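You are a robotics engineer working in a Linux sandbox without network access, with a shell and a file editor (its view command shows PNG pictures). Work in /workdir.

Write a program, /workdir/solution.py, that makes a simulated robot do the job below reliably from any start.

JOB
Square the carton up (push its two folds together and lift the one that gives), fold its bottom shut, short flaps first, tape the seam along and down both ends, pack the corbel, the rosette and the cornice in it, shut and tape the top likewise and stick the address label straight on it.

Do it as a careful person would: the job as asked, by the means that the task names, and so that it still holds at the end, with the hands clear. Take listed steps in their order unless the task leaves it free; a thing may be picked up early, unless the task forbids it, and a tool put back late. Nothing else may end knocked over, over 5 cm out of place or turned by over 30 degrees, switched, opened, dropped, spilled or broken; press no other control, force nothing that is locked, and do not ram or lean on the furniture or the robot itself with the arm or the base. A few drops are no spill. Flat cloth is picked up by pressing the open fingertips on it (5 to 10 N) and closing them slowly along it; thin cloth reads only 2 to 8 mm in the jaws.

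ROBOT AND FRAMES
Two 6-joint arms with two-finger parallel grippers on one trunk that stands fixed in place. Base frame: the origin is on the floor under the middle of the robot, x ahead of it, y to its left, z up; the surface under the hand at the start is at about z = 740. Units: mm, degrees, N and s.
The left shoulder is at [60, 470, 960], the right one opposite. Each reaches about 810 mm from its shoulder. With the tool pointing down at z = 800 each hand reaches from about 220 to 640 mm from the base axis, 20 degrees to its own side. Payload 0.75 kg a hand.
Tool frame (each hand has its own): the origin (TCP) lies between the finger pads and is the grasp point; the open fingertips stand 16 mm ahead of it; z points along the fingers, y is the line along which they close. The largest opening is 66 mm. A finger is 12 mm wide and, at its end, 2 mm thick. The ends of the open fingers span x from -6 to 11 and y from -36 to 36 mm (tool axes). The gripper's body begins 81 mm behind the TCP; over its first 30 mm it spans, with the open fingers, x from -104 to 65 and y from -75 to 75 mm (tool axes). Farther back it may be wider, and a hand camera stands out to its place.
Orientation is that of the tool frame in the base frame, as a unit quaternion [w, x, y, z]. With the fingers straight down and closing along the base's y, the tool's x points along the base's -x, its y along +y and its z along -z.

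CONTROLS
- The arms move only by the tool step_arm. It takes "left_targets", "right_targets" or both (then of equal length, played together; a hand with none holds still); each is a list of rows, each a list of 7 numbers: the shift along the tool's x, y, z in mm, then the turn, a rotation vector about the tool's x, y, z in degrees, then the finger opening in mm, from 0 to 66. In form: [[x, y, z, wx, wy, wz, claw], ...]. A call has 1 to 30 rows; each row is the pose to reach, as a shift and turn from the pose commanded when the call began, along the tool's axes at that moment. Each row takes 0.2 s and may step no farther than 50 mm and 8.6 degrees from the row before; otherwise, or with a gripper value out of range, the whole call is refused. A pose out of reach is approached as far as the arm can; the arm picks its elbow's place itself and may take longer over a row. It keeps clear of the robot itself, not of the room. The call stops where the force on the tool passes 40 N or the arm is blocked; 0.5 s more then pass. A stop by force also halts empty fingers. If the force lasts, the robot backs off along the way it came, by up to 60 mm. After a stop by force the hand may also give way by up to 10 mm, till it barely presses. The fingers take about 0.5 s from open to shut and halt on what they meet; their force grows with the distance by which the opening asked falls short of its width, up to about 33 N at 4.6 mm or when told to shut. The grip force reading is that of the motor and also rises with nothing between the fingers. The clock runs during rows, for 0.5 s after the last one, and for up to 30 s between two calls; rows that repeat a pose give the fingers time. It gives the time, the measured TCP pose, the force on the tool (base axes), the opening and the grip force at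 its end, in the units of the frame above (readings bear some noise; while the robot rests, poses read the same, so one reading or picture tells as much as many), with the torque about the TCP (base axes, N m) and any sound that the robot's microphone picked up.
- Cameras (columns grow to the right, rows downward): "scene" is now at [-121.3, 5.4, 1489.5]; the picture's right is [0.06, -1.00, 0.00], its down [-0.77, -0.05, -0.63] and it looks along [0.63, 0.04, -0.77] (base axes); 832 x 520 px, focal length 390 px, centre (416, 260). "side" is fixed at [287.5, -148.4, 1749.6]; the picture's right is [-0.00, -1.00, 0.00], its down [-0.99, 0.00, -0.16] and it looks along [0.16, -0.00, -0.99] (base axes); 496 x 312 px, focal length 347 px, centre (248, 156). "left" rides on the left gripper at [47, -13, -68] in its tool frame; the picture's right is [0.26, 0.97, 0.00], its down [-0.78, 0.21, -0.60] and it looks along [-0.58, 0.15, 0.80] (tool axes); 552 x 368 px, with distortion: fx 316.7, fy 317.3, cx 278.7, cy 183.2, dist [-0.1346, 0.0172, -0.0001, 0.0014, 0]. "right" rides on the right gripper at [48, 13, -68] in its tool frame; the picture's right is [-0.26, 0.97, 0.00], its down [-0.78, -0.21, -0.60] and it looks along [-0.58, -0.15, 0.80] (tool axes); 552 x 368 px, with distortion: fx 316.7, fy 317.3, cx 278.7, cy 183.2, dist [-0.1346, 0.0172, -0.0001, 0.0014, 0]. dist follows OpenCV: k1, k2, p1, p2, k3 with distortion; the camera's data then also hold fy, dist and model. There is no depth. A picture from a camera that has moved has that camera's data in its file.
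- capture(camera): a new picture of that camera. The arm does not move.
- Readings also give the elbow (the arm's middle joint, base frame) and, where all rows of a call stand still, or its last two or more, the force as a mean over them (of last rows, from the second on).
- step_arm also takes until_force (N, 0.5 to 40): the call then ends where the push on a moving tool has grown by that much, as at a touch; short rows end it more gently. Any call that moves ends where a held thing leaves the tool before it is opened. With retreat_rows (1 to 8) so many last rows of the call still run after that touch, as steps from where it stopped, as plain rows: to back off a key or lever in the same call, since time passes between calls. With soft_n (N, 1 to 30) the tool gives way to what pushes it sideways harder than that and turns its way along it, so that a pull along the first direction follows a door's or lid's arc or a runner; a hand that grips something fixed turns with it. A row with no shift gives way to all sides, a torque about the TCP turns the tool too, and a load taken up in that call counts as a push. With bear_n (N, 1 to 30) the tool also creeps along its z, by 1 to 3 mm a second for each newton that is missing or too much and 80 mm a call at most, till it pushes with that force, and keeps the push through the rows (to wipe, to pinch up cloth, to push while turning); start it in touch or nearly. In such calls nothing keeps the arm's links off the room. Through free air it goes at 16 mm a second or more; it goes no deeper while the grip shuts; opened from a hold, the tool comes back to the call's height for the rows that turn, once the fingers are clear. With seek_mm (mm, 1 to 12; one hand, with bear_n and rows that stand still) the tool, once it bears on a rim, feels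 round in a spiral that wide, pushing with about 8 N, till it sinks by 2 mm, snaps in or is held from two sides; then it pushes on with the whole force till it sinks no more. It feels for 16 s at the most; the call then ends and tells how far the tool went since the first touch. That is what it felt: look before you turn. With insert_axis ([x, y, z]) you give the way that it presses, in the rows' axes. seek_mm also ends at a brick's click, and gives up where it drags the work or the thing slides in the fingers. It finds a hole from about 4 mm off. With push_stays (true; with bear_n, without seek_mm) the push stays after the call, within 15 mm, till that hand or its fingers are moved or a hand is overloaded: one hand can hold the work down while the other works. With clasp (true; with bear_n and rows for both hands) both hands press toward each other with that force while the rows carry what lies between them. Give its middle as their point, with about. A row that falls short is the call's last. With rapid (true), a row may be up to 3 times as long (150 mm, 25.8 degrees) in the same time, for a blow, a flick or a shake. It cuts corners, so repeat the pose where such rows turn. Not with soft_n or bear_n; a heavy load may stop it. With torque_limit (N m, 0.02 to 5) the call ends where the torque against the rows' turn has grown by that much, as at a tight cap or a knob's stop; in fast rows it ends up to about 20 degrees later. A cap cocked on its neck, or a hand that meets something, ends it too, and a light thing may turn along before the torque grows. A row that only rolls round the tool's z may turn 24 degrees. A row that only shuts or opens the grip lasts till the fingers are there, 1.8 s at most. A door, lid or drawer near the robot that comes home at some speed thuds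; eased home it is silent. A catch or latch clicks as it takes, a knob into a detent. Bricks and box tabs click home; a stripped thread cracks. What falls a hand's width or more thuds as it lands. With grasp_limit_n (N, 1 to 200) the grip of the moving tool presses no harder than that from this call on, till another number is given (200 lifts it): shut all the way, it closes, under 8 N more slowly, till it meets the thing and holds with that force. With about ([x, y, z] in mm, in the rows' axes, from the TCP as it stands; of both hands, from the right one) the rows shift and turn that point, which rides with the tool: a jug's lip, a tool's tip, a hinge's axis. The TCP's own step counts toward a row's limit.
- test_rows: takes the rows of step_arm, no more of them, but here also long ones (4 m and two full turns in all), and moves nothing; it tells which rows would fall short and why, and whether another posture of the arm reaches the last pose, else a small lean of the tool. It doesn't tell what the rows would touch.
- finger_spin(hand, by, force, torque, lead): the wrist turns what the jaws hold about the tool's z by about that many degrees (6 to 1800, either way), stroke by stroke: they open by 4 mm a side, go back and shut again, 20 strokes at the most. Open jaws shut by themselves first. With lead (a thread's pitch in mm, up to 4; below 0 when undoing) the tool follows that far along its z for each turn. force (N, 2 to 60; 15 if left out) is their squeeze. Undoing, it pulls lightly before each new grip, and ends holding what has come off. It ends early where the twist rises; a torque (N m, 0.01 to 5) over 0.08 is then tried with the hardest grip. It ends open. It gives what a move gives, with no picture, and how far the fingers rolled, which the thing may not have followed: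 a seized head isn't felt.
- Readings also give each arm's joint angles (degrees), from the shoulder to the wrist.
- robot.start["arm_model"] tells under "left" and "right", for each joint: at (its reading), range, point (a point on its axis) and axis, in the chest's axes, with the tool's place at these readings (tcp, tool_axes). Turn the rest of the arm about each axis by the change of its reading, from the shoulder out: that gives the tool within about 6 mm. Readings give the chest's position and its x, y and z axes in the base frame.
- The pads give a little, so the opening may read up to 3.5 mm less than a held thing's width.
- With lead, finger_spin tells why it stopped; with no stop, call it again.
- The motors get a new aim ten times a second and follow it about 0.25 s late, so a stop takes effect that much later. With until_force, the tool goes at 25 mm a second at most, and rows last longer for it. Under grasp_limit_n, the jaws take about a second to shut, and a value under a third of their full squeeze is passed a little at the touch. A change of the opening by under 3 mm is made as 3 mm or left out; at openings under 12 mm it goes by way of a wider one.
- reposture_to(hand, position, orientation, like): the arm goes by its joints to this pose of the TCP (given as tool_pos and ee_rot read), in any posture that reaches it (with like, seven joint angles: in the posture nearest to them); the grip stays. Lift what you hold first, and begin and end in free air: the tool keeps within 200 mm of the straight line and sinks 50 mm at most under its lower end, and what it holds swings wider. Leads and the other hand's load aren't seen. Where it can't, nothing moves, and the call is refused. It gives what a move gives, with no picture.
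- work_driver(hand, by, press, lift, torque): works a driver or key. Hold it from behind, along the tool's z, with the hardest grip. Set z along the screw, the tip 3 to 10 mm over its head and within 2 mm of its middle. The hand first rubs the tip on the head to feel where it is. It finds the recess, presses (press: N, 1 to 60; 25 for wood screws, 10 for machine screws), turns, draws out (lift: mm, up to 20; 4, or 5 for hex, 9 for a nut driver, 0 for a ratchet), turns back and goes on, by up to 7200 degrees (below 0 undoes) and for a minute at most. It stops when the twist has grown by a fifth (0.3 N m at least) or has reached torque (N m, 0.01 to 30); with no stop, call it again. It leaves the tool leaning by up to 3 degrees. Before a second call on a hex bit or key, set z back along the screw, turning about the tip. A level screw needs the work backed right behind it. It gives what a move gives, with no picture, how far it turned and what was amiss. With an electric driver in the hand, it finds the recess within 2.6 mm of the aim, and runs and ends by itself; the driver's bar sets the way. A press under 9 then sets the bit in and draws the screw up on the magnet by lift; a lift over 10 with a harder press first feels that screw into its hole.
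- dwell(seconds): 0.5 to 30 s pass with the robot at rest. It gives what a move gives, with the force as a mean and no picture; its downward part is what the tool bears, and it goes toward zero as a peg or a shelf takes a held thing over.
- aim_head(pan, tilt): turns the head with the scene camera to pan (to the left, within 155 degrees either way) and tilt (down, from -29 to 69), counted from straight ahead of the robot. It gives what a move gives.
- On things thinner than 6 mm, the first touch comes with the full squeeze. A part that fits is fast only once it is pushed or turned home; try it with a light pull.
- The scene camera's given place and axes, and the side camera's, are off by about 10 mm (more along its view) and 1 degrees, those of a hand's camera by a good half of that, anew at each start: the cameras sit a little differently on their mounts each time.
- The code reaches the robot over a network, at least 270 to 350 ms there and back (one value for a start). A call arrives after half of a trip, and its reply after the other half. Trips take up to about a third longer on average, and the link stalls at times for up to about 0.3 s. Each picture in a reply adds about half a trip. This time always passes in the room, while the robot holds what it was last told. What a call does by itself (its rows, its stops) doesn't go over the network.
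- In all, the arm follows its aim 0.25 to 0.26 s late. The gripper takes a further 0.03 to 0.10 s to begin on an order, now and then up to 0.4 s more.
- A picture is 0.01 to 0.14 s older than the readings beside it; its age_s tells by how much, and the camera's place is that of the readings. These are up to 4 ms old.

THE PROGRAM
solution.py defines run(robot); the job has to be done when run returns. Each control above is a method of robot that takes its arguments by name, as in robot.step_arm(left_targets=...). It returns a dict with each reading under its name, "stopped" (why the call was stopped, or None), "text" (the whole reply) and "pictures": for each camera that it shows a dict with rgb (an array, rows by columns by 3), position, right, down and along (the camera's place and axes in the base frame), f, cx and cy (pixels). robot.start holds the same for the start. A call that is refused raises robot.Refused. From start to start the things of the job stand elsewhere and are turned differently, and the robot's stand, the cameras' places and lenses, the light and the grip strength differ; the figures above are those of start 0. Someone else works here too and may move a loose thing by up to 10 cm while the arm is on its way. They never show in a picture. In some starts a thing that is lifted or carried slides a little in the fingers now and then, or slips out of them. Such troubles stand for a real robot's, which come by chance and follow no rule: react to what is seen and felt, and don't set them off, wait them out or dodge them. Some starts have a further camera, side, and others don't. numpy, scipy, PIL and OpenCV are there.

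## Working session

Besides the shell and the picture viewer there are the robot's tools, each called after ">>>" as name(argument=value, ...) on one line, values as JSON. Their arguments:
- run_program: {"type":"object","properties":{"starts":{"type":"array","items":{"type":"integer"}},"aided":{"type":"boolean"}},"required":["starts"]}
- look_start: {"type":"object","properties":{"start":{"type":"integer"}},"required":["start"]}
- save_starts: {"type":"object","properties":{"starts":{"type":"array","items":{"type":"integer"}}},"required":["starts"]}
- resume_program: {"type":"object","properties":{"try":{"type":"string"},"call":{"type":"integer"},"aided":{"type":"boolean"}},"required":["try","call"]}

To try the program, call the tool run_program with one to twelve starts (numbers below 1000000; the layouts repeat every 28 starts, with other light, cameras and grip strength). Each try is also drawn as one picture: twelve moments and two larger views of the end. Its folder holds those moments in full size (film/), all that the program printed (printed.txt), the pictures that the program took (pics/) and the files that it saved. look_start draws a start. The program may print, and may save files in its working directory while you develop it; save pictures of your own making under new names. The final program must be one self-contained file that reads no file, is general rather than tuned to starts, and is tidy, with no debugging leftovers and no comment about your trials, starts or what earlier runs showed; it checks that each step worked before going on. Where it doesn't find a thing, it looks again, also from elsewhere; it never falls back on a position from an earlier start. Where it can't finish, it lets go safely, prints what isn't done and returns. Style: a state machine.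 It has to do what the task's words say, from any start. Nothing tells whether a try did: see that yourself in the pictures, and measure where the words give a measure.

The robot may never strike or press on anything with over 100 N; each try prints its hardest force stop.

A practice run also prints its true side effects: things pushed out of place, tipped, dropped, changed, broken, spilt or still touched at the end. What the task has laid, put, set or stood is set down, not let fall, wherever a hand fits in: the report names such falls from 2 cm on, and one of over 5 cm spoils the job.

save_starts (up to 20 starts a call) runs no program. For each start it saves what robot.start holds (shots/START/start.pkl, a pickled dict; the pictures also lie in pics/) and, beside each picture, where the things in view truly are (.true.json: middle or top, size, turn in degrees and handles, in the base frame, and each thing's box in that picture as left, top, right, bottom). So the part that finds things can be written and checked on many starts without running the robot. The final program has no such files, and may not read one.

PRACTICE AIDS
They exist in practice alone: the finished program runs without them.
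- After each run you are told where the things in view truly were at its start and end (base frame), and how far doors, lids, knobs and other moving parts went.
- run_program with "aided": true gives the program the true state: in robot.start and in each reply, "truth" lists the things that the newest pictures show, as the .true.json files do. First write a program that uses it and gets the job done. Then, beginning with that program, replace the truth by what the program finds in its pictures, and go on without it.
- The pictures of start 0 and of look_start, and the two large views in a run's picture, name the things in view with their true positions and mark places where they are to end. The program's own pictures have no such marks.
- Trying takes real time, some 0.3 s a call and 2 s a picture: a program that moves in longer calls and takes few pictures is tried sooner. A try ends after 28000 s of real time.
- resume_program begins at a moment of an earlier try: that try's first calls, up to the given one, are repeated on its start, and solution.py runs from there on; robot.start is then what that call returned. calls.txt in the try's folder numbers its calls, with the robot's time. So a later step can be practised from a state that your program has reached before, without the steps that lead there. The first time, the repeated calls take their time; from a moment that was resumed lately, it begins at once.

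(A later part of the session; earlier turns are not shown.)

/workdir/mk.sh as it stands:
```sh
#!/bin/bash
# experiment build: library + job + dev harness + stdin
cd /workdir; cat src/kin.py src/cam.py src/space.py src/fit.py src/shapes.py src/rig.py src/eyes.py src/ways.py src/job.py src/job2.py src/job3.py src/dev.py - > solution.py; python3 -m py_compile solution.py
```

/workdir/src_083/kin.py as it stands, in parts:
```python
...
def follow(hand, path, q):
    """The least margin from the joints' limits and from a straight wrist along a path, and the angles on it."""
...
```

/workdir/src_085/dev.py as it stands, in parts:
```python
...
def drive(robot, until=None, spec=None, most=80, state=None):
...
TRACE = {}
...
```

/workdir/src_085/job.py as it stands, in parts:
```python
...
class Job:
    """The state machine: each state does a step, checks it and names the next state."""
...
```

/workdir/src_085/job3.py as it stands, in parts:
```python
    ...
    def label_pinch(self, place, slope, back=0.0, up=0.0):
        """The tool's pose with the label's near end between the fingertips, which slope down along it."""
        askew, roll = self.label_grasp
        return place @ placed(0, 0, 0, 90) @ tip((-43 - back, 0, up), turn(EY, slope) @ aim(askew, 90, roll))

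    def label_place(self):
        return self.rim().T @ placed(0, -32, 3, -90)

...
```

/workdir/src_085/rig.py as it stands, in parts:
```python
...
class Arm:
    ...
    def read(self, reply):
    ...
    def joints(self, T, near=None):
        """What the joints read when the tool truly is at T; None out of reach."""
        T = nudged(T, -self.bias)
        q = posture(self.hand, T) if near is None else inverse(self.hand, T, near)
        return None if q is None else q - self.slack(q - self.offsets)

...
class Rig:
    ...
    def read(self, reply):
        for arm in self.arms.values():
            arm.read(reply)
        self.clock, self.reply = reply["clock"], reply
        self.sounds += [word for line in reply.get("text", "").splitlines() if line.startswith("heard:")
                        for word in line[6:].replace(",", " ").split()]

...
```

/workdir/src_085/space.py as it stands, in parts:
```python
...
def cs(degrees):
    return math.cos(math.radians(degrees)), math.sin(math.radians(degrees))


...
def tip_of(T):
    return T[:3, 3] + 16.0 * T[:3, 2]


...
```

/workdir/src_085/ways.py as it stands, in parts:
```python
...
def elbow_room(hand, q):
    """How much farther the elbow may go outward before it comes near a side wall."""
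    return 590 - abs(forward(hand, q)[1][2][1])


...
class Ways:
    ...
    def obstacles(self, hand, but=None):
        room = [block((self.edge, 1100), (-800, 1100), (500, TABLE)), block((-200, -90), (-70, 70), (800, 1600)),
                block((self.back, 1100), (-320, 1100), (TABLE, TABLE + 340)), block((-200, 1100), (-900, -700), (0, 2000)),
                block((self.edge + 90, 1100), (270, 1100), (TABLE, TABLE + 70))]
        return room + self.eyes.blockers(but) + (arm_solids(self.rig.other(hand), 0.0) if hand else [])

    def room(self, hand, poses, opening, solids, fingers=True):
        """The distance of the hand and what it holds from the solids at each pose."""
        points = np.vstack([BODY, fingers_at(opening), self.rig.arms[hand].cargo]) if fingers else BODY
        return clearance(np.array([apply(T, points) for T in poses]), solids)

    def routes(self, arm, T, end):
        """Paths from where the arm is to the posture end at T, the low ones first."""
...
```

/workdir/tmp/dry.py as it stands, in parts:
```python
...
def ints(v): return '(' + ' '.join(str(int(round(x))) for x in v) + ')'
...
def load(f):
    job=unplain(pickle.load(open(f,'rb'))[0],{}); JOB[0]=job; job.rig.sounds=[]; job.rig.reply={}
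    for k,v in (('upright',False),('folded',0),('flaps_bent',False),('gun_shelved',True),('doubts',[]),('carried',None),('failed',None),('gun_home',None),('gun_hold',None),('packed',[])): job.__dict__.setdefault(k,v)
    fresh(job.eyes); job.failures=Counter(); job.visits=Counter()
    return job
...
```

```bash
cd /workdir; cat src/ways.py; cat tmp/dry.py | head -80; grep -E "^==" runs/085_start33/log.txt | tail -6
```

```text
def by_joints(arm, start, end):
    """The path on which the joints turn evenly from one posture to another."""
    n = math.ceil(np.abs((end - start) * vec(2, 2, 1.5, 1, 1, 1)).max() / 5.01 + 1e-6)
    return [arm.pose_at(start + (end - start) * s) for s in np.linspace(0, 1, n + 1)[1:]]


def around(hand, A, B):
    """The two level paths round the shoulder on which the tool turns about the vertical, and little else."""
    S, M = shoulder(hand), B[:3, :3] @ A[:3, :3].T
    yaw = math.degrees(math.atan2(M[1, 0] - M[0, 1], M[0, 0] + M[1, 1]))
    rest = rotvec(turn(EZ, -yaw) @ M)
    ends = [vec(np.hypot(*(T[:2, 3] - S[:2])), bearing(hand, T[:3, 3]), T[2, 3]) for T in (A, B)]
    for yaw in (yaw, yaw - math.copysign(360, yaw)):
        path, steps = [], max(gap(A, B)[0] / 28, abs(yaw) / 5.8, np.linalg.norm(rest) / 5.8, 1)
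        for u in np.linspace(0, 1, math.ceil(steps) + 1)[1:]:
            r, a, z = ends[0] * (1 - u) + ends[1] * u
            path.append(pose(vec(*(S[:2] + r * vec(*cs(a))), z), turn(EZ, yaw * u) @ from_rotvec(rest * u) @ A[:3, :3]))
        yield path


def stretch(arm, T):
    """How far the wrist is from the shoulder."""
    T = nudged(T, -arm.bias)
    return np.linalg.norm(T[:3, 3] - HAND * T[:3, 2] - shoulder(arm.hand))


def elbow_room(hand, q):
    """How much farther the elbow may go outward before it comes near a side wall."""
    return 590 - abs(forward(hand, q)[1][2][1])


def at_ease(arm, T, spare=6.0):
    """Whether the arm reaches T with its wrist bent down and with so many degrees to spare."""
    if stretch(arm, T) > 602 - 2 * spare:
        return False
    q = arm.joints(T)
    return margin(q) > spare and q[4] > 10 + 1.3 * spare and elbow_room(arm.hand, q) > 20


def easiest(arm, point):
    """The fingertips at a point, leaning away from the shoulder no more than the arm's length asks."""
    for lean in range(12, 50):
        T = tip(point, aim(bearing(arm.hand, point), lean))
        if stretch(arm, T) < 575 + 0.3 * lean:
            return T
    raise Trouble(f"the {arm.hand} hand cannot reach {np.round(point)}")


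def lifted(arm, T, height):
    """A pose raised, and drawn toward the shoulder where the arm would else be too short."""
    T = raised(T, height)
    wrist = T[:3, 3] - HAND * T[:3, 2] - shoulder(arm.hand)
    over = math.hypot(*wrist[:2]) - math.sqrt(max(580 ** 2 - wrist[2] ** 2, 1))
    return shifted(T, -max(over, 0) * unit(wrist * (1, 1, 0))) if height > 0 else T


class Ways:
    """Takes a hand through free air, round the room, the things that the eyes know of and the other arm."""

    def __init__(self, rig, eyes):
        self.rig, self.eyes, self.edge, self.back = rig, eyes, 190.0, 655.0

    def obstacles(self, hand, but=None):
        room = [block((self.edge, 1100), (-800, 1100), (500, TABLE)), block((-200, -90), (-70, 70), (800, 1600)),
                block((self.back, 1100), (-320, 1100), (TABLE, TABLE + 340)), block((-200, 1100), (-900, -700), (0, 2000)),
                block((self.edge + 90, 1100), (270, 1100), (TABLE, TABLE + 70))]
        return room + self.eyes.blockers(but) + (arm_solids(self.rig.other(hand), 0.0) if hand else [])

    def room(self, hand, poses, opening, solids, fingers=True):
        """The distance of the hand and what it holds from the solids at each pose."""
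        points = np.vstack([BODY, fingers_at(opening), self.rig.arms[hand].cargo]) if fingers else BODY
        return clearance(np.array([apply(T, points) for T in poses]), solids)

    def routes(self, arm, T, end):
        """Paths from where the arm is to the posture end at T, the low ones first."""
        hand, heights = arm.hand, [tip_of(P)[2] for P in (arm.want, T)]
        level = max(heights) - np.array(heights)
        uneven = sorted(itertools.product((0, 60, 130), repeat=2), key=sum)
        for lifts in [level, level + 45, uneven[0], level + 90, level + 150, level + 220] + uneven[1:]:
            A, B = (lifted(arm, P, lift) for P, lift in zip((arm.want, T), lifts))
            up, down = dense([arm.want, A], 28), dense([T, B], 28)
            (m0, rise), (m1, fall) = arm.follow(up, arm.q_want), arm.follow(down, end)
            if min(m0, m1) > 0:
                for path in around(hand, A, B):
                    least, angles = arm.follow(path, rise[-1])
                    if least > 2 and np.abs(angles[-1] - fall[-1]).max() < 1:
                        yield up + path + down[-2::-1] + [T]
                yield up + by_joints(arm, rise[-1], fall[-1]) + down[-2::-1] + [T]

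    def transit(self, hand, T, grip=None, speed=170.0, within=1.5):
        """Goes to T on the lowest way that is free."""
        arm = self.rig.arms[hand]
        self.eyes.relax(hand)
        opening, solids, end = max(arm.opening, grip or 0), self.obstacles(hand), arm.joints(T)
        if margin(end) < 0:
            raise Trouble(f"the {hand} hand cannot reach {np.round(tip_of(T))}")
        best, way = -np.inf, None
        for path in self.routes(arm, T, end):
            path = [arm.want] + path
            elbow = [elbow_room(hand, q) + 15 for q in arm.follow(path[1:], arm.q_want)[1]]
            room = np.minimum(self.room(hand, path, opening, solids), np.resize(elbow, len(path)))
            run = np.cumsum([0] + [np.dot(gap(A, B), (1, 2)) for A, B in zip(path, path[1:])])
            spare = (room - np.minimum(32, np.minimum(room[0] + 0.15 * run, room[-1] + 0.15 * (run[-1] - run)))).min()
            if spare > best + 3:
                best, way = spare, path[1:]
            if best > -8:
                break
        if best < -26:
            raise Trouble(f"there is no free way for the {hand} hand")
        grip = arm.grip if grip is None else grip
        self.rig.go(**{hand: way}, speed=speed, within=within, grips={hand: max(grip, arm.grip)})
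        arm.grip = grip
"""Kinematic dry run: exec this, then job=load(mark) or job=synth(...); run(job, state, until)."""
import pickle, traceback, sys, os
exec(open('/workdir/tmp/lib.py').read())
_s=open('/workdir/src/dev.py').read(); exec(_s[_s.index('def plain('):_s.index('def mark(')])
def ints(v): return '(' + ' '.join(str(int(round(x))) for x in v) + ')'
def DEV_gun(*a): pass
def DEV(*a,**k): pass
VERB=[1]; WORST={}
def here(): return ' '.join(f'{f.name}:{f.lineno}' for f in traceback.extract_stack() if f.filename=='<string>' and hasattr(Job,f.name) and f.name!='step')
def send(self, rows, options):
    info=[]
    for h,r in rows.items():
        a=self.arms[h]; st=0; q4=999; mg=999
        for T in r:
            a.order(T); st=max(st,stretch(a,T)); q4=min(q4,a.q_want[4]); mg=min(mg,margin(a.q_want))
        a.reading=forward(h,a.q_want)[0]; a.at=a.want if not(a.push@JOB[0].rim().vector(1,0,0)<-4.9 and a.load==3 and apply(inv(JOB[0].rim().T)@a.want,a.point)[2]>10) else shifted(a.want,JOB[0].rim().vector(-25,0,0)); a.at=raised(a.at,-12) if a.load==3 and a.push[2]<-4 and apply(inv(JOB[0].rim().T)@a.want,a.point)[0]<-112 else a.at; a.at=shifted(a.at,15*EY) if JOB[0].state=='square_up' and h=='right' and a.push[1]>6.5 else a.at; a.q=a.q_want.copy(); a.told=a.reading; a.opening=a.grip if a.grip else (a.opening if a.load else 0)
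        info.append((h,r,st,q4,mg))
    for h,r,st,q4,mg in info:
        a=self.arms[h]; pts=np.vstack([BODY,fingers_at(a.grip),a.cargo])
        o=clearance(np.array([apply(T,pts) for T in (r if len(rows)==1 else r[-1:])]),arm_solids(self.other(h),0.0)).min()
        c=clearance(np.array([apply(T,BODY) for T in r]),JOB[0].eyes.blockers()+[block((JOB[0].ways.edge,1100),(-800,800),(500,TABLE))]).min()
        bad=st>597 or q4<10 or mg<2.5 or o<5 or c<-3
        if VERB[0]>1 or bad and VERB[0]: print('  ','!' if bad else ' ',h[0],len(r),'tip',ints(tip_of(a.want)),f'st{st:.0f} q4 {q4:.0f} m{mg:.0f} other{o:.0f} body{c:.0f}',here())
    self.clock+=0.2*len(r)+0.9; self.sounds+=['rip']; self.reply={'stopped':None,'text':''}
Rig.send=send
def fingers(self,hand,opening,**k):
    a=self.arms[hand]; a.grip=opening; a.opening=opening or (46.5 if JOB[0].state in ('pack','clear_table') else WIDE[0] if JOB[0].state in ('tape','recover') else 3); return a.opening
WIDE=[24]
Rig.fingers=fingers; Rig.wait=lambda *a:None
def touch(self,hand,T,push,reach=12): self.arms[hand].push=np.asarray(push,float); self.move(**{hand:T}); return True
Rig.touch=touch
Eyes.glance=lambda self,s:None; Eyes.spot=lambda *a,**k:True
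JOB=[None]
Rig.settle=lambda *a,**k:None
def fresh(e):
    if 'left joints' in e.errors: return
    n=Eyes(e.rig); k=slice(0,6); n.P[k,k]=e.P[k,k]; n.errors['scene']=e.errors['scene']; e.P,e.slot,e.errors=n.P,n.slot,n.errors
    for a in e.rig.arms.values(): a.offsets=np.zeros(6)
def load(f):
    job=unplain(pickle.load(open(f,'rb'))[0],{}); JOB[0]=job; job.rig.sounds=[]; job.rig.reply={}
    for k,v in (('upright',False),('folded',0),('flaps_bent',False),('gun_shelved',True),('doubts',[]),('carried',None),('failed',None),('gun_home',None),('gun_hold',None),('packed',[])): job.__dict__.setdefault(k,v)
    fresh(job.eyes); job.failures=Counter(); job.visits=Counter()
    return job
def run(job,until=None,most=30):
    for _ in range(most):
        if job.state in (None,until) or not hasattr(job,job.state): break
        t=job.rig.clock; s=job.state
        try: job.state=getattr(job,job.state)()
        except Trouble as e: print('TROUBLE',e,[f'{f.name}:{f.lineno}' for f in traceback.extract_tb(e.__traceback__)[1:]]); return False
        if VERB[0]>1: print('==',s,f'{job.rig.clock-t:.0f}s')
    return True

TT=Job.tape_tint; Job.tape_tint=lambda self,spots: np.ones(len(spots))
== 671 t1354 stick_label
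== 676 t1358 recover
== 679 t1365 stick_label
== 684 t1369 recover
== 687 t1375 stick_label
== 692 t1380 give_up
```

```bash
cd /workdir/tmp; grep -E "^==" ../runs/085_start33/log.txt | tail -9 | head -3; cat > t5.py <<'E'
exec(open('dry.py').read())
import glob
job=load(sorted(glob.glob('../runs/085_start33/mark_066*.pkl'))[0]); print(job.state, job.label_grasp)
r=job.right; print(ints(tip_of(r.want)), r.q_want.round(), r.cargo)
c,s=cs(38); T=job.label_pinch(job.label_place(),26,100*c-100,100*s+25); end=r.joints(T); print(end.round())
w=job.ways; solids=w.obstacles('right')
for path in w.routes(r,T,end):
    path=[r.want]+path
    elbow=[elbow_room('right',q)+15 for q in r.follow(path[1:],r.q_want)[1]]
    rooms=[w.room('right',path,0,[s]).min() for s in solids]
    print(len(path), 'elbow',round(min(elbow)), round(elbow[0]), 'room',round(min(rooms)),np.argmin(rooms))
for k in (28,29,30,31,34,35,37):
    import re
    n=[l.split()[1] for l in open(f'../runs/085_start{k}/log.txt') if l.startswith('==') and 'stick_label' in l][0]
    j=load(f'../runs/085_start{k}/mark_{int(n):04d}.pkl'); print(k,j.label_grasp,j.right.q_want.round())
E
python3 t5.py; grep -n "LIMIT\|RANGE" ../src/kin.py | head
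```

```text
== 644 t1307 take_label
== 663 t1343 stick_label
== 668 t1348 recover
stick_label [0, -90]
(510 -420 929) [  1.  -1. 134. 121.  11. 142.] [[ 38.  16. 128.]
 [-38.  16. 128.]]
[ 75.  32.  90. -56.  92.  39.]
39 elbow 136 136 room -22 0
39 elbow 136 136 room -23 0
41 elbow 136 136 room -1 7
43 elbow 136 136 room -1 16
28 [0, -90] [  12.    7.  138. -159.   37.   79.]
29 [0, 90] [  18.   15.  125. -146.   35. -114.]
30 [-16, 90] [  31.   14.  128. -114.   53. -136.]
31 [0, 90] [  29.    5.  142. -128.   45. -115.]
34 [0, 90] [  25.    2.  145. -139.   42. -112.]
35 [0, -90] [ 37.  -2. 135. -94.  27.  26.]
37 [-8, -90] [  18.    3.  129. -108.   18.   24.]
14:LIMITS = np.array([[-175, 175], [-104, 70], [2, 178], [-175, 175], [-105, 126], [-175, 175]], float)
146:    return -90.0 if q is None else float(min((q - LIMITS[:, 0]).min(), (LIMITS[:, 1] - q).min()))
```

```bash
cd /workdir; grep -E "turn_over|slide_carton" runs/085_start38/trace.txt | cut -c1-200 | sed -E 's/turn_over:[0-9]+ //' | tail -22; grep -E "^  3[678][0-9] " runs/085_start38/log.txt | cut -c1-170; echo; grep -E "turn_over" runs/085_start34/trace.txt | cut -c1-200 | sed -E 's/turn_over:[0-9]+ //' | tail -11;  for k in 28 29 30 31 32 33 34 35 37 39 41; do grep -B1 -E "^==.*to_bench" runs/085_start$k/log.txt | head -1 | cut -c1-150; done
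```

```text
== 349 turn_over
350 slide_carton:2083  l w(-179 0 39) e(2 1 1) P(0 0 0) F(0 -2 4) o66  
353 slide_carton:2083  r w(170 -16 39) e(-4 0 2) P(0 0 0) F(-8 -13 -2) o66  
354 slide_carton:2083 settled r w(170 -16 39) e(1 2 0) P(0 0 0) F(-10 -14 -3) o66  
356 slide_carton:2086  l w(-129 0 -51) e(-1 2 -1) P(0 0 0) F(-7 4 2) o66 r w(129 0 -51) e(-3 2 1) P(0 0 0) F(0 2 3) o66  
359 slide_carton:2086 settled l w(-129 0 -51) e(-1 1 -2) P(0 0 0) F(9 -8 -4) o66 r w(129 0 -51) e(0 -1 1) P(0 0 0) F(1 2 -5) o66  
360 slide_carton:2087 carry:2075  l w(-112 0 -51) e(3 1 3) P(5 0 0) F(-15 8 1) o66 r w(112 0 -51) e(-4 0 -4) P(-5 0 0) F(14 15 -3) o66  
361 slide_carton:2089 carry:2075  l w(-105 39 -51) e(2 -4 3) P(5 -1 0) F(5 -4 -4) o66 r w(110 -27 -51) e(-1 -2 -4) P(-5 1 0) F(12 5 -4) o66  
362 slide_carton:2089 carry:2075  l w(-88 76 -51) e(3 -1 4) P(4 -3 0) F(-15 6 0) o66 r w(98 -51 -51) e(-1 -1 -3) P(-4 3 0) F(12 5 -4) o66  
363 slide_carton:2089 carry:2075  l w(-62 106 -52) e(1 -1 4) P(3 -4 0) F(-14 5 1) o66 r w(78 -69 -52) e(0 0 -1) P(-3 4 0) F(11 4 -3) o66  
364 slide_carton:2090 carry:2075  l w(-73 120 -52) e(3 2 2) P(0 0 0) F(13 -2 -3) o66 r w(88 -82 -52) e(-4 0 -2) P(0 0 0) F(5 7 -5) o66  
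367  l w(-142 0 -21) e(0 1 0) P(0 0 0) F(-2 -4 2) o66 r w(142 0 -21) e(-5 -6 -2) P(0 0 0) F(-1 2 2) o66  
369 settled l w(-142 0 -21) e(0 1 0) P(0 0 0) F(-2 -3 1) o66 r w(142 0 -21) e(0 0 0) P(0 0 0) F(1 6 -6) o66  
370  l w(-125 0 -51) e(-1 1 2) P(0 0 0) F(-5 -5 4) o66 r w(125 0 -51) e(-4 -5 -1) P(0 0 0) F(1 -6 2) o66  
372 settled l w(-125 0 -51) e(1 1 -1) P(0 0 0) F(-5 -6 2) o66 r w(125 0 -51) e(0 0 0) P(0 0 0) F(-1 6 -3) o66  
373 carry:2075  l w(-110 0 -51) e(1 2 4) P(8 0 0) F(-19 -9 5) o66 r w(110 0 -51) e(4 2 1) P(-8 0 0) F(14 -4 2) o66  
374 carry:2075  l w(-108 -11 13) e(3 -1 2) P(8 0 0) F(-7 1 3) o66 r w(108 -14 13) e(2 1 0) P(-8 0 0) F(7 3 2) o66  
376 carry:2075  l w(-108 -11 13) e(1 3 -2) P(8 0 0) F(-9 0 1) o66 r w(108 -14 13) e(0 -4 -1) P(-8 0 0) F(9 1 1) o66  
377 carry:2075  l w(-109 -11 -104) e(2 13 18) P(8 0 0) F(-7 -2 7) o66 r w(110 -14 -104) e(2 2 6) P(-8 0 0) F(5 -5 6) o66  
378 carry:2075  l w(-109 -11 -119) e(1 14 17) P(8 0 0) F(-15 -3 11) o66 r w(110 -14 -119) e(1 2 5) P(-8 0 0) F(10 -5 8) o66  
379 carry:2075  l w(-127 -11 -114) e(2 2 -1) P(0 0 0) F(6 6 -8) o66 r w(128 -15 -114) e(-3 -4 -2) P(0 0 0) F(-1 6 -8) o66  
380  l w(-162 -10 31) e(1 1 1) P(0 0 0) F(1 1 -5) o66 r w(163 -15 31) e(0 -3 -3) P(0 0 0) F(-1 0 -6) o66  
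  365 s carton ok q0.68 n129 at(408 -119 864) h-89 tw(13 0 0 0 0 1) err(3 0 0) -2 c(482 -118 864) y93.0 t90 L=87 b[90 90 90 90] t[0 0 -1? 1] 
  381 s carton ok q0.53 n96 at(398 -119 791) h-92 tw(3 1 1 0 0 -2) err(30 1 -27) -1? c(368 -123 895) y89.0 t180 L=87 b[90 90 90 90] t[2 0 -0 1?] 
  388 r carton NO q0.32 n22 at(398 -119 791) h-92 tw(-1 0 0 0 0 1) err(30 1 -27) -1 c(368 -123 895) y89.0 t180 L=87 b[90 90 90 90] t[2 0 -0 1?] 

378  l w(-142 0 -21) e(3 1 2) P(0 0 0) F(2 2 1) o66 r w(142 0 -21) e(-4 -5 1) P(0 0 0) F(1 -2 2) o66  
380 settled l w(-142 0 -21) e(0 0 -1) P(0 0 0) F(7 7 -6) o66 r w(142 0 -21) e(0 0 0) P(0 0 0) F(0 4 -6) o66  
381  l w(-125 0 -51) e(2 3 2) P(0 0 0) F(-5 -6 4) o66 r w(125 0 -51) e(-2 -4 0) P(0 0 0) F(0 -6 3) o66  
384 settled l w(-125 0 -51) e(-1 0 -1) P(0 0 0) F(2 3 -7) o66 r w(125 0 -51) e(0 1 -2) P(0 0 0) F(1 7 -6) o66  
385 carry:2075  l w(-110 0 -51) e(3 -2 6) P(8 0 0) F(-19 -9 6) o66 r w(110 0 -51) e(6 2 1) P(-8 0 0) F(13 2 -4) o66  
386 carry:2075  l w(-109 -5 13) e(4 -5 2) P(8 0 0) F(-12 -7 4) o66 r w(107 -13 13) e(3 2 2) P(-8 0 0) F(8 3 3) o66  
388 carry:2075  l w(-109 -5 13) e(-2 6 -1) P(8 0 0) F(-8 1 -1) o66 r w(107 -13 13) e(-2 -5 2) P(-8 0 0) F(7 1 0) o66  
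389 carry:2075  l w(-110 -5 -104) e(-2 9 6) P(8 0 0) F(-14 -5 6) o66 r w(109 -13 -104) e(-3 -2 2) P(-8 0 0) F(9 -6 4) o66  
390 carry:2075  l w(-110 -5 -119) e(-2 9 6) P(8 0 0) F(-16 -6 6) o66 r w(109 -13 -119) e(-3 -2 3) P(-8 0 0) F(11 -6 4) o66  
391 carry:2075  l w(-128 -4 -114) e(4 1 -1) P(0 0 0) F(7 6 -9) o66 r w(127 -13 -114) e(-3 0 0) P(0 0 0) F(-1 5 -7) o66  
392  l w(-163 -3 31) e(2 0 -1) P(0 0 0) F(2 0 -5) o66 r w(162 -15 31) e(-1 -2 0) P(0 0 0) F(-2 1 -6) o66  
  591 s carton ok q0.66 n162 at(386 -130 791) h-92 tw(-9 -5 1 0 0 -2) err(-2 -5 1) 0? c(311 -126 790) y88.0 t90 L=88 b[90 90 90? 90?] t[0 -0 1 -1] 
  382 s carton ok q0.67 n199 at(387 -126 791) h-89 tw(-8 -2 1 0 0 1) err(2 -1 1) -0 c(308 -130 790) y91.0 t90 L=88 b[90 90 90? 90?] t[0 0 -0 -1] 
  371 s carton ok q0.70 n169 at(387 -89 791) h-87 tw(-8 -2 1 0 0 3) err(3 6 1) 0 c(308 -102 790) y93.0 t90 L=88 b[90 90 90? 90?] t[-0 0 1 -1] 
  430 s carton ok q0.71 n138 at(386 -125 791) h-90 tw(-9 0 1 0 0 0) err(-3 -2 1) 0 c(312 -125 790) y90.0 t90 L=88 b[90 90 90? 90?] t[-0 0 0 -1] 
  378 s carton ok q0.78 n141 at(383 -124 791) h-90 tw(-12 1 0 0 0 0) err(2 -2 1) 0? c(305 -123 790) y90.0 t90 L=89 b[90 90 90? 90?] t[-0 0 1 -1] 
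  375 s carton ok q0.70 n138 at(383 -100 791) h-91 tw(-12 0 1 0 0 -1) err(0 -4 1) -1 c(306 -98 790) y90.0 t90 L=88 b[90 90 90? 90?] t[0 -0 -0 -1] 
  393 s carton ok q0.75 n142 at(387 -125 791) h-90 tw(-8 0 0 0 0 0) err(-5 -2 1) -0 c(315 -126 790) y90.0 t90 L=88 b[90 90 90? 90?] t[0 -0 -0 -0] 
  371 s carton ok q0.74 n137 at(383 -100 791) h-91 tw(-12 0 0 0 0 -1) err(3 -2 1) 0 c(303 -99 790) y89.0 t90 L=88 b[90 90 90? 90?] t[-0 -0 1 -1] 
  385 s carton ok q0.72 n119 at(386 -85 791) h-92 tw(-10 0 0 0 0 -2) err(1 2 1) -0 c(308 -87 790) y88.0 t90 L=87 b[90 90 90? 90?] t[0 0 1 -1] 
  548 s carton ok q0.77 n219 at(389 -123 791) h-90 tw(-7 1 0 0 0 0) err(-5 -1 1) -0 c(317 -125 790) y90.0 t90 L=88 b[90 90 90? 90?] t[-0 0 -0 0] 
  370 s carton ok q0.73 n189 at(387 -126 791) h-90 tw(-9 -1 0 0 0 0) err(2 -1 1) 0 c(308 -128 790) y90.0 t90 L=88 b[90 90 90? 90?] t[0 -0 1 -1] 
```

```bash
cd /workdir; cat src/eyes.py
```

```text
# How each thing's colour differs from the table's: mean and spread of brightness, red over green, green over blue.
TINTS = {"carton": [((0.35, 0.22, 0.38), (0.5, 0.12, 0.17))], "corbel": [((0.85, -0.05, 0.0), (0.3, 0.13, 0.16))],
         "rosette": [((0.6, 0.24, 0.04), (0.35, 0.09, 0.13))], "cornice": [((0.3, 0.2, 0.72), (0.55, 0.13, 0.2))],
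         "gun": [((-0.35, 1.0, 0.23), (0.6, 0.25, 0.2)), ((-0.05, 0.46, 0.95), (0.6, 0.15, 0.25))],
         "label": [((0.85, 0.03, 0.08), (0.35, 0.15, 0.16))]}
# Each thing's shape, the headings at which its plan is tried, and the turns that the plan does not tell apart.
SOUGHT = {"carton": (FLAT, range(-45, 50, 5), (0,)), "gun": (GUN, range(0, 360, 10), (0,)),
          "cornice": (CORNICE, range(0, 180, 12), (0, 180)), "rosette": (ROSETTE, range(0, 90, 15), (0,)),
          "corbel": (CORBEL, range(0, 180, 12), (0, 180)), "label": (LABEL, range(-135, -40, 10), (0,))}


def lever(d):
    """Turns a twist about one point into the same motion about a point that lies d from it."""
    A = np.eye(6)
    A[:3, 3:] = np.radians(np.cross(np.eye(3), d)).T
    return A


def along(R):
    return np.kron(np.eye(2), R)


def lying(shift, angle, height=0.7):
    """The covariance of a thing that lies level."""
    return np.diag(vec(shift, shift, height, 0.3, 0.3, angle) ** 2)


class Chart:
    """A level of the work area as a view shows it from above, in colours that count from the table's."""

    STEP = 4.0

    def __init__(self, view, z, blockers):
        self.xs, self.ys = np.arange(-40.0, 800.0, self.STEP), np.arange(-720.0, 300.0, self.STEP)
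        self.points = np.stack([*np.meshgrid(self.xs, self.ys, indexing="ij"), np.full((len(self.xs), len(self.ys)), z)], -1)
        camera, eye = view.camera, view.camera.T[:3, 3]
        rays = self.points.reshape(-1, 3) - eye
        clear = (nearest(blockers, eye, rays) > 1) & (rays @ camera.T[:3, 2] > 0.5 * np.linalg.norm(rays, axis=1))
        self.seen = (camera.sample(self.points, view.free) > 0.5) & clear.reshape(self.points.shape[:2])
        tints = camera.sample(self.points, view.log) @ np.float32([[1 / 3, 1, 0], [1 / 3, -1, 1], [1 / 3, 0, -1]])
        x, y = self.points[..., 0], self.points[..., 1]
        table = tints[self.seen & (x > 300) & (x < 660) & (y > -250)]
        table = table if len(table) > 50 else tints.reshape(-1, 3)
        usual = np.median(table[table[:, 2] <= np.percentile(table[:, 2], 40)], axis=0)
        for _ in range(4):
            usual = np.average(table, 0, np.exp(-0.5 * (((table - usual) / (0.4, 0.08, 0.1)) ** 2).sum(1)) + 1e-12)
        self.tints = tints - usual

    def likeness(self, name):
        return np.max([np.exp(-0.3 * (((self.tints - m) / s) ** 2).sum(-1)) for m, s in TINTS[name]], axis=0)

    def near_edge(self):
        """Where the table begins: a step in brightness all along it, or else under the robot's deck."""
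        seen = self.seen[6:] & self.seen[:-6] & (self.ys > -600)
        step = self.tints[6:, :, 0] - self.tints[:-6, :, 0]
        rise = [np.percentile(s[k], 35) if k.sum() > 40 and x < 420 else 0.0 for x, s, k in zip(self.xs[3:], step, seen)]
        return self.xs[3 + np.argmax(np.convolve(rise, np.ones(5), "same"))] if max(rise) > 0.35 else 190.0

    def places(self, name, plans, count=5):
        """Where, and under which of its headings, a plan covers the thing's colour best, with none of it around."""
        like, headings, scores = np.float32((self.likeness(name) - 0.3) * self.seen), list(plans), []
        for patches in plans.values():
            half = int(np.abs(np.vstack(patches)[:, :2]).max() / self.STEP) + 7
            plan = np.zeros((2 * half + 1,) * 2, np.uint8)
            for corners in patches:
                cv2.fillConvexPoly(plan, cv2.convexHull(np.int32(np.rint(corners[:, 1::-1] / self.STEP)) + half), 1)
            ring = cv2.dilate(plan, np.ones((11, 11), np.uint8)) - cv2.dilate(plan, np.ones((3, 3), np.uint8))
            inside, around_it = [cv2.filter2D(image, -1, np.float32(k / k.sum()), borderType=cv2.BORDER_CONSTANT)
                                 for image, k in ((like, plan), (np.maximum(like, 0), ring))]
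            scores.append(inside - 0.8 * around_it)
        best, turned = np.max(scores, axis=0), np.argmax(scores, axis=0)
        for _ in range(count):
            i, j = np.unravel_index(np.argmax(best), best.shape)
            if best[i, j] > 0.03:
                yield self.xs[i], self.ys[j], headings[turned[i, j]], float(best[i, j])
            best[max(i - 10, 0):i + 11, max(j - 10, 0):j + 11] = -1


class Eyes:
    """One Kalman filter for where the things are and for how far the cameras and hands are off."""

    ERRORS = ("scene", "left", "right", "left joints", "right joints", "glance")
    SLOTS = ERRORS + ("carton", "corbel", "rosette", "cornice", "gun", "label")
    # The ways in which an arm's joints are commonly off together, in degrees.
    OFFSETS = np.array([[-0.65, -0.26, 0.24, 2.2, -0.48, 0], [0.13, -0.13, 0.26, -0.21, -0.95, 0], [0, 0.14, -0.34, 0, -0.11, 0],
                        [0, 0, 0, 0, 0, 1.8]])

    def __init__(self, rig):
        self.rig, self.places, self.shapes, self.mounts, self.view = rig, {}, {}, {}, None
        self.slot = {name: slice(6 * i, 6 * i + 6) for i, name in enumerate(self.SLOTS)}
        self.errors = {name: np.zeros(6) for name in self.ERRORS}
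        self.P = np.eye(6 * len(self.SLOTS))
        self.reset("scene", np.diag(vec(9, 9, 14, 1.0, 1.0, 1.0) ** 2))
        for hand in SIDE:
            self.reset(hand, np.diag(vec(2.4, 2.2, 1.2, 0.6, 0.6, 0.6) ** 2))
            self.reset(hand + " joints", 1.3 * self.OFFSETS.T @ self.OFFSETS + 0.01 * np.eye(6))

    def reset(self, name, covariance):
        k = self.slot[name]
        self.P[k], self.P[:, k] = 0, 0
        self.P[k, k] = covariance

    def expect(self, name, T, covariance, shape=None):
        self.places[name], self.shapes[name] = T, shape or self.shapes[name]
        self.reset(name, covariance)

    def loosen(self, name, covariance):
        self.P[self.slot[name], self.slot[name]] += covariance

    def forget(self, name):
        self.places.pop(name, None)

    def relax(self, hand):
        """Drops the part of a hand's correction that holds only near its last look."""
        self.rig.arms[hand].correct(self.errors[hand + " joints"], self.errors[hand])

    def calibrate(self, hand, camera):
        """Finds where a hand's camera sits from how it sees the open fingers."""
        arm = self.rig.arms[hand]
        camera.T = inv(arm.reading) @ camera.T
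        eye = pose(camera.T[:3, 3])
        fingers = Shape([s.moved(inv(eye)) for s in finger_solids(arm.opening)], DARK, 0.0)
        fit = Fit(View(camera), fingers, eye, np.diag(vec(5, 4, 6, 0.4, 0.4, 0.4) ** 2))
        self.mounts[hand] = shifted(eye @ inv(fit.T) @ camera.T, vec(1.7, -0.8 * SIDE[hand], -4.4))
        return fit.quality > 0.7

    def glance(self, source):
        """Takes a picture and masks the robot in it."""
        camera, arms = self.rig.look(source), self.rig.arms
        hiding = [s for hand, arm in arms.items() if hand != source for s in arm_solids(arm)]
        self.source, self.errors["glance"] = source, np.zeros(6)
        self.reset("glance", np.diag((vec(1.4, 1.4, 1.3, 0.35, 0.35, 0.35) * (1.0 if source in arms else 0.4)) ** 2))
        if source in arms:
            self.relax(source)
            camera.T = arms[source].at @ self.mounts[source]
            hiding += [s.moved(arms[source].at) for s in finger_solids(arms[source].opening, 1.5, 85.0)]
        self.mounted = camera.T
        self.place_camera(camera)
        self.view = View(camera, hiding)

    def place_camera(self, camera):
        error = self.errors[self.source] + self.errors["glance"]
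        if self.source in SIDE:
            arm = self.rig.arms[self.source]
            arm.correct(self.errors[self.source + " joints"], error)
            camera.T = arm.at @ self.mounts[self.source]
        else:
            camera.T = self.mounted @ nudged(np.eye(4), error)

    def sensitivity(self, name):
        """How the twist by which a thing appears off depends on each error."""
        H, p = np.zeros((6, len(self.P))), self.places[name][:3, 3]
        if self.source in SIDE:
            arm = self.rig.arms[self.source]
            A, per_degree = lever(p - arm.at[:3, 3]), np.repeat((math.radians(1000), 1.0), 3)[:, None]
            H[:, self.slot[self.source + " joints"]] = -A @ (per_degree * jacobian(arm.hand, arm.q))
        else:
            A = lever(p - self.view.camera.T[:3, 3]) @ along(self.view.camera.T[:3, :3])
        H[:, self.slot[name]], H[:, self.slot[self.source]], H[:, self.slot["glance"]] = np.eye(6), -A, -A
        return H

    def blockers(self, but=None):
        others = {name: T for name, T in self.places.items() if name != but}
        fixed = [ROBOT_DECK] + [FEEDER.moved(T) for name, T in others.items() if name == "label"]
        return fixed + [s for name, T in others.items() for s in self.shapes[name].at(T)]

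    def fit(self, name, draws=3000):
        H = self.sensitivity(name)
        spread = H @ self.P @ H.T + np.diag(vec(1, 1, 1, 0.3, 0.3, 0.5) ** 2)
        return Fit(self.view, self.shapes[name], self.places[name], spread, self.blockers(name), draws)

    def take(self, name, fit):
        H, noise = self.sensitivity(name), np.diag(vec(0.8, 0.8, 0.8, 0.4, 0.4, 0.5) ** 2)
        gain = self.P @ H.T @ np.linalg.inv(np.eye(6) + fit.known @ (H @ self.P @ H.T + noise))
        change = gain @ (fit.known + np.linalg.inv(fit.spread)) @ fit.twist
        self.P -= gain @ fit.known @ H @ self.P
        self.P = (self.P + self.P.T) / 2
        for key in self.errors:
            self.errors[key] = self.errors[key] + change[self.slot[key]]
        for key in self.places:
            self.places[key] = nudged(self.places[key], change[self.slot[key]])
        self.place_camera(self.view.camera)

    def spot(self, name, quality=0.48, widely=True):
        """Whether the last picture shows a thing about where it is expected; its place is then refined."""
        fit, sure = self.fit(name), self.P.copy()
        if widely and fit.quality < 0.7 and fit.count > 5:
            self.loosen(name, lying(9, 4, 1.5))
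            wide = self.fit(name, 5000)
            if wide.quality > max(fit.quality + 0.05, quality) and wide.count > fit.count:
                fit = wide
            else:
                self.P = sure
        found = fit.quality > quality and fit.count > 14
        if found:
            self.take(name, fit)
        return found

    def look(self, source, *names):
        self.glance(source)
        return [name for name in names if name in self.places and self.spot(name)]

    def align(self, hand, name):
        """Corrects a hand's place by a thing whose own place is known, if its camera shows enough of it."""
        self.glance(hand)
        return self.spot(name, 0.5, False)

    def search(self, name, foot):
        """Looks for a thing all over the last picture, with its origin at the height foot."""
        shape, headings, turns = SOUGHT[name]
        self.forget(name)
        top = foot + 0.75 * max(s.corners[:, 2].max() for s in shape.solids)
        blockers, fits = self.blockers(), []
        plans = {heading: [s.corners for s in shape.at(placed(0, 0, 0, heading))] for heading in headings}
        for x, y, heading, score in Chart(self.view, top, blockers).places(name, plans):
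            for extra in turns:
                fit = Fit(self.view, shape, placed(x, y, foot, heading + extra), lying(7, 7, 8), blockers, 1000)
                fits.append((fit.score + score, fit))
            if max(f.quality for _, f in fits) > 0.7:
                break
        if fits:
            fit = max(fits, key=lambda f: f[0])[1]
            eye, p = self.view.camera.T[:3, 3], fit.T[:3, 3]
            p = eye + (p - eye) * (foot - eye[2]) / (p[2] - eye[2])
            self.expect(name, placed(*p, heading_of(fit.T)), lying(8, 5), shape)
            if self.spot(name, 0.7 if name == "label" else 0.62):
                return True
        self.forget(name)
        return False

    def recognise(self, name, options):
        """Looks all over the last picture for a thing in each of these poses and shapes; returns the one that fits best."""
        eye, blockers, fits = self.view.camera.T[:3, 3], self.blockers(name), []
        for k, (T, shape) in enumerate(options):
            middle, guesses = T[:3, 3], [T]
            turned = {angle: nudged(T, vec(0, 0, 0, 0, 0, angle)) for angle in range(-80, 91, 10)}
            chart, top = Chart(self.view, middle[2], blockers), max(s.corners[:, 2].max() for s in shape.at(T))
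            for lowest in {TABLE - 9, top - 12 if any(s.corners[:, 2].min() > top - 12 for s in shape.at(T)) else TABLE - 9}:
                plans = {angle: [eye - middle + (s.corners - eye) * (middle - eye)[2] / (s.corners - eye)[:, 2:]
                                 for s in shape.at(P) if s.corners[:, 2].min() > lowest] for angle, P in turned.items()}
                guesses += [pose(vec(x, y, middle[2]), turned[angle][:3, :3]) for x, y, angle, _ in chart.places(name, plans, 1)]
            for guess in guesses:
                fit = Fit(self.view, shape, guess, lying(13, 6), blockers)
                fits.append((Fit(self.view, shape, fit.T, lying(5, 3, 3), blockers, 1000), k))
        fit, k = max(fits, key=lambda f: f[0].score)
        if fit.quality < 0.5 or fit.count < 50:
            return None
        T = options[k][0]
        angle = rotvec(fit.T[:3, :3] @ T[:3, :3].T)[2]
        self.expect(name, nudged(T, vec(*(fit.T - T)[:2, 3], 0, 0, 0, angle)), lying(6, 3), options[k][1])
        self.spot(name)
        return k
```

```bash
cd /workdir; grep -nE "cornice|^==" runs/085_start41/log.txt | cut -c1-140 | awk -F: '$1<70 || $1>95' | head -60; awk '$1>=450 && $1<=463' runs/085_start41/trace.txt | cut -c1-150
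```

```text
3:  4 s cornice ok q0.77 n41 at(528 41 740) h86 tw(1 0 -1 0 0 0) err(1 0 0) 1
9:  6 l cornice ok q0.63 n68 at(528 42 740) h85 tw(2 1 -1 0 0 0) err(1 1 0) 0
15:  9 r cornice ok q0.78 n48 at(528 43 740) h85 tw(0 0 -2 0 0 0) err(1 2 0) 0
21:  11 s cornice ok q0.77 n41 at(528 43 740) h85 tw(0 0 -1 0 0 0) err(1 2 0) 0
25:== 12 t37 clear_table
31:== 35 t76 clear_table
37:== 57 t118 clear_table
38:  take cornice left end 180 shift 0 askew 0 lean 32 tilt 0
39:  60 l cornice ok q0.66 n141 at(530 42 740) h85 tw(-1 1 0 0 0 -1) err(3 1 0) -0
40:  63 l cornice ok q0.61 n154 at(530 42 740) h85 tw(0 1 0 0 0 0) err(3 1 0) -0
42:  77 l cornice ok q0.60 n128 at(1 112 833) h108 tw(1 -3 -1 0 0 0) err(4 -1 0) 1
43:== 78 t157 clear_table
44:== 79 t158 lay_out
51:== 99 t200 lay_out
55:== 103 t213 square_up
61:== 135 t270 wedge
63:== 150 t305 stand_up
67:== 168 t339 crease_first
102:== 329 t641 check_tape
109:== 341 t680 turn_over
114:== 371 t750 to_bench
119:== 392 t793 pack
126:== 421 t841 pack
133:== 449 t886 pack
134:  take cornice right end 0 shift 37 askew 0 lean 26 tilt 0
135:  451 r cornice ok q0.64 n117 at(2 113 832) h107 tw(-1 1 -4 0 0 -1) err(5 0 -1) 0
136:  454 r cornice ok q0.62 n118 at(2 113 832) h107 tw(0 1 -5 0 0 0) err(5 0 -1) -0
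138:TROUBLE 463 pack Trouble('the grip missed the cornice') pack:2136 take_logged:2472 take:1399
139:== 464 t907 recover
140:  471 s cornice NO q0.47 n23 at(745 -187 740) h-95 tw(-1 -1 0 0 0 0) err(744 -301 -93) 161
141:  471 s cornice NO q0.44 n21 at(641 -173 833) h84 tw(0 0 0 0 0 0) err(640 -287 0) -20
142:  473 s cornice NO q0.48 n19 at(761 -187 740) h84 tw(0 0 0 0 0 0) err(760 -301 -93) -20
143:  473 s cornice NO q0.47 n22 at(643 -175 833) h87 tw(1 0 0 0 0 1) err(642 -289 0) -17
144:  475 s cornice NO q0.49 n22 at(757 -189 740) h83 tw(-1 0 0 0 0 0) err(756 -303 -93) -21
145:  475 s cornice NO q0.42 n19 at(642 -169 833) h86 tw(0 -1 0 0 0 0) err(641 -283 0) -18
146:  481 r cornice NO q0.48 n29 at(790 -152 740) h85 tw(1 0 0 0 0 1) err(789 -266 -93) -19
147:  481 r cornice NO q0.44 n33 at(793 7 833) h-126 tw(0 0 0 0 0 0) err(792 -107 0) 130
148:  484 l cornice NO q0.38 n21 at(780 -230 740) h95 tw(1 3 0 0 0 -1) err(779 -344 -93) -9
149:  484 l cornice NO q0.32 n35 at(596 -77 833) h141 tw(0 0 0 0 0 0) err(595 -191 0) 37
150:  487 l cornice ok q0.65 n21 at(797 -234 740) h88 tw(0 0 0 0 0 0) err(796 -348 -93) -16
152:== 489 t975 to_bench
153:== 491 t980 pack
155:TROUBLE 494 pack Trouble('the cornice is out of reach') pack:2134 fetch:1490 shove:1471
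156:== 495 t984 recover
158:== 499 t993 to_bench
159:== 500 t995 pack
161:TROUBLE 503 pack Trouble('the cornice is out of reach') pack:2134 fetch:1490 shove:1471
162:== 504 t998 recover
164:== 508 t1007 to_bench
165:== 509 t1009 pack
167:TROUBLE 512 pack Trouble('the cornice is out of reach') pack:2134 fetch:1490 shove:1471
168:== 513 t1012 give_up
450 take:1386 sight:1375  r w(-409 -80 64) e(2 0 -2) P(0 0 0) F(0 0 4) o66  
452 pack:2136 take:1388  r w(-443 -60 41) e(3 2 -1) P(0 0 0) F(10 -10 0) o66  
453 pack:2136 take:1388 settled r w(-443 -60 41) e(0 2 0) P(0 0 0) F(9 -9 0) o66  
455 pack:2136 take:1391  r w(-454 -53 41) e(2 1 0) P(0 0 0) F(11 -10 0) o66  
456 pack:2136 take:1391 settled r w(-454 -53 41) e(-1 0 0) P(0 0 0) F(9 -8 0) o66  
457 pack:2136 take:1392  r w(-465 -46 14) e(1 2 0) P(0 0 0) F(10 -10 2) o66  
458 pack:2136 take:1395 op35.8 r w(-465 -46 14) e(-1 2 1) P(0 0 0) F(10 -10 1) o36  
459 pack:2136 take:1396 op65.6 r w(-465 -46 14) e(-1 3 1) P(0 0 0) F(3 -2 1) o66  
460 pack:2136 take:1397  r w(-443 -60 68) e(0 0 -6) P(0 0 0) F(-11 11 -2) o66  
```

```bash
cd /workdir; grep -h "opening" runs/085_start*/log.txt | awk '{printf "%s ", $2}'; echo; ./mk.sh <<'E'
_carry = Job.carry
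def carry_split(self, force, *stations, **o):
    if len(stations) > 10:
        for k in range(0, 18, 3):
            _carry(self, force, *stations[k:k+3], **o)
    else: _carry(self, force, *stations, **o)
Job.carry = carry_split
def run(robot):
    for k in ('carry',): TRACE[k]=('scene',)
    drive(robot, until='to_bench')
E
```

```text
51.1 45.2 39.4 39.4 51.1 43.7 39.3 51.2 43.6 39.3 51.2 43.6 43.6 39.4 51.1 45.2 39.4 51.1 43.7 39.4 51.0 43.2 39.4 51.0 43.2 51.1 43.3 39.2 39.2 51.1 43.3 51.2 43.2 39.3 39.3 51.2 43.2 39.4 51.2 44.0 39.4 51.2 43.6 39.4 51.0 43.5 39.4 51.0 43.5 39.4 51.1 43.4 39.4 51.0 43.4 51.0 39.7 43.5 39.3 51.0 43.4 39.3 51.0 43.4 43.4 39.4 51.2 43.5 39.4 51.2 
```

>>> resume_program(try="runs/085_start38", call=349, aided=true)

```text
start 38: the program ran to its end; ended at 809 s after 51 calls; force stops 1, the hardest at 40 N; side effects: cast corbel is still touched; cast rosette is still touched; cast cornice is still touched; picture: runs/086_start38/film.png
truly, at the start (base frame, mm): carton middle [390.0, -140.0, 742.0], turned -90.0 degrees; corbel middle [260.0, 134.0, 765.0], turned 87.0 degrees; carton inside top [348.0, -140.0, 818.0], turned -90.0 degrees; rosette middle [411.0, 87.0, 751.0], turned -9.0 degrees; cornice middle [566.0, -45.0, 757.0], turned -115.0 degrees; address label middle [585.0, -365.0, 815.0], turned -90.0 degrees; brass wing nut middle [320.0, 228.0, 750.0], turned -90.0 degrees; brass wing nut middle [390.0, 228.0, 750.0], turned -90.0 degrees; push knob middle [475.0, 230.0, 763.0], turned -90.0 degrees; green pillar middle [405.0, 300.0, 789.0], turned -90.0 degrees; carton left bottom flap middle [308.0, -110.0, 748.0], turned to 0.0 degrees (shut 90.0, open 0.0); carton left wall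 middle [390.0, -110.0, 748.0], turned to 2.0 degrees (shut 90.0, open 0.0); cheek block middle [310.0, 298.0, 760.0], turned -90.0 degrees; carton back wall middle [390.0, -290.0, 751.0], turned to 178.0 degrees (shut 90.0, open 0.0); carton back top flap middle [476.0, -290.0, 751.0], turned to 0.0 degrees (shut 90.0, open 0.0); carton front bottom flap middle [304.0, -140.0, 742.0], turned to 0.0 degrees (shut 90.0, open 0.0)
truly, at the end (base frame, mm): carton middle [312.0, -117.0, 790.0], turned 88.0 degrees; corbel middle [-4.0, -133.0, 858.0], turned -120.0 degrees; carton inside top [389.0, -120.0, 748.0], turned 88.0 degrees; rosette middle [53.0, -4.0, 844.0], turned -90.0 degrees; cornice middle [-3.0, 116.0, 850.0], turned -123.0 degrees; address label middle [585.0, -365.0, 815.0], turned -90.0 degrees; carton left top flap middle [385.0, -223.0, 872.0], turned to 0.0 degrees (shut 90.0, open 0.0); carton right top flap middle [392.0, -10.0, 872.0], turned to 0.0 degrees (shut 90.0, open 0.0); carton left wall middle [386.0, -223.0, 790.0], turned to 87.4 degrees (shut 90.0, open 0.0); carton right wall middle [392.0, -10.0, 790.0], turned to 87.4 degrees (shut 90.0, open 0.0); carton back top flap middle [466.0, -116.0, 877.0], turned to -1.2 degrees (shut 90.0, open 0.0); carton front top flap middle [312.0, -118.0, 876.0], turned to 0.7 degrees (shut 90.0, open 0.0); carton left bottom flap middle [385.0, -185.0, 746.0], turned to 89.9 degrees (shut 90.0, open 0.0); carton right bottom flap middle [393.0, -48.0, 746.0], turned to 89.9 degrees (shut 90.0, open 0.0); carton back wall middle [466.0, -116.0, 790.0], turned to 92.6 degrees (shut 90.0, open 0.0); push knob middle [475.0, 230.0, 763.0], turned -90.0 degrees
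truly, parts that move: carton left bottom flap turns from 90 (shut) to 0 (open) degrees: 0 at the start, 0 to 158.9 on the way, 89.9 at the end; carton left wall turns from 90 (shut) to 0 (open) degrees: 2 at the start, 2 to 91 on the way, 87.4 at the end; carton back wall turns from 90 (shut) to 0 (open) degrees: 178 at the start, 89 to 178 on the way, 92.6 at the end; carton back top flap turns from 90 (shut) to 0 (open) degrees: 0 at the start, -2.4 to 4.7 on the way, -1.2 at the end; carton front bottom flap turns from 90 (shut) to 0 (open) degrees: 0 at the start, -3.9 to 90.4 on the way, 90.2 at the end; carton back bottom flap turns from 90 (shut) to 0 (open) degrees: 0 at the start, -2.3 to 90.3 on the way, 89.9 at the end; carton left top flap turns from 90 (shut) to 0 (open) degrees: 0 at the start, 0 to 0 on the way, 0 at the end; carton front top flap turns from 90 (shut) to 0 (open) degrees: 0 at the start, -3.2 to 1.4 on the way, 0.7 at the end
```

```bash
cd /workdir; grep -E "carry" runs/086_start38/trace.txt | cut -c1-220 | sed -E 's/turn_over:[0-9]+ //; s/carry:[0-9]+//; s/ L=.*//; s/P\([-0-9 ]*\)//g' | tail -13; ls runs/086_start38/pics | tail -15 | tr '\n' ' '
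```

```text
366 slide_carton:2089   l w(-62 107 -52) e(0 -1 3)  F(-15 6 1) o66 r w(77 -69 -52) e(-1 -1 -1)  F(10 5 -3) o66  c(480 -118 864) y93.0 t90
368 slide_carton:2090   l w(-73 120 -52) e(1 1 0)  F(12 -1 -3) o66 r w(88 -82 -52) e(-4 1 -1)  F(5 7 -5) o66  c(480 -118 864) y93.0 t90
377   l w(-110 0 -51) e(0 3 5)  F(-19 -9 6) o66 r w(110 0 -51) e(4 4 1)  F(14 -5 5) o66  c(489 -120 864) y93.0 t90
379   l w(-107 -9 13) e(2 0 2)  F(-8 0 4) o66 r w(109 -12 13) e(2 3 1)  F(10 3 2) o66  c(476 -122 927) y92.0 t90
381   l w(-107 -9 13) e(2 -1 -1)  F(-12 -4 3) o66 r w(109 -12 13) e(2 1 0)  F(9 2 0) o66  c(466 -122 963) y92.0 t119
383   l w(-107 -9 13) e(2 -1 -2)  F(-8 -1 1) o66 r w(109 -12 13) e(2 0 0)  F(9 1 2) o66  c(439 -122 993) y91.0 t149
385   l w(-107 -9 13) e(1 -1 -3)  F(-8 -2 1) o66 r w(109 -12 13) e(1 0 0)  F(9 -1 1) o66  c(401 -122 1006) y91.0 t178
387   l w(-107 -9 13) e(1 2 -3)  F(-6 1 0) o66 r w(109 -12 13) e(0 -2 0)  F(8 1 1) o66  c(361 -121 997) y89.0 t151
389   l w(-107 -9 13) e(0 2 -3)  F(-8 -1 1) o66 r w(109 -12 13) e(0 -4 0)  F(9 0 0) o66  c(330 -120 971) y89.0 t121
391   l w(-107 -9 13) e(0 3 -3)  F(-8 1 0) o66 r w(109 -12 13) e(0 -4 0)  F(9 0 2) o66  c(318 -120 932) y89.0 t91
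393   l w(-109 -9 -104) e(-1 5 4)  F(-13 -5 4) o66 r w(110 -12 -104) e(-2 -2 2)  F(10 -5 4) o66  c(319 -119 818) y89.0 t91
395   l w(-109 -9 -119) e(-1 5 4)  F(-14 -6 5) o66 r w(110 -12 -119) e(-2 -2 3)  F(10 -5 6) o66  c(320 -119 803) y89.0 t91
397   l w(-127 -9 -114) e(1 -1 -2)  F(6 6 -7) o66 r w(128 -13 -114) e(-5 -4 2)  F(-2 4 -5) o66  c(312 -117 790) y88.0 t90
435_scene.png 437_scene.json 437_scene.png 439_scene.json 439_scene.png 441_scene.json 441_scene.png 443_scene.json 443_scene.png 445_scene.json 445_scene.png 447_scene.json 447_scene.png 449_scene.json 449_scene.png 
```

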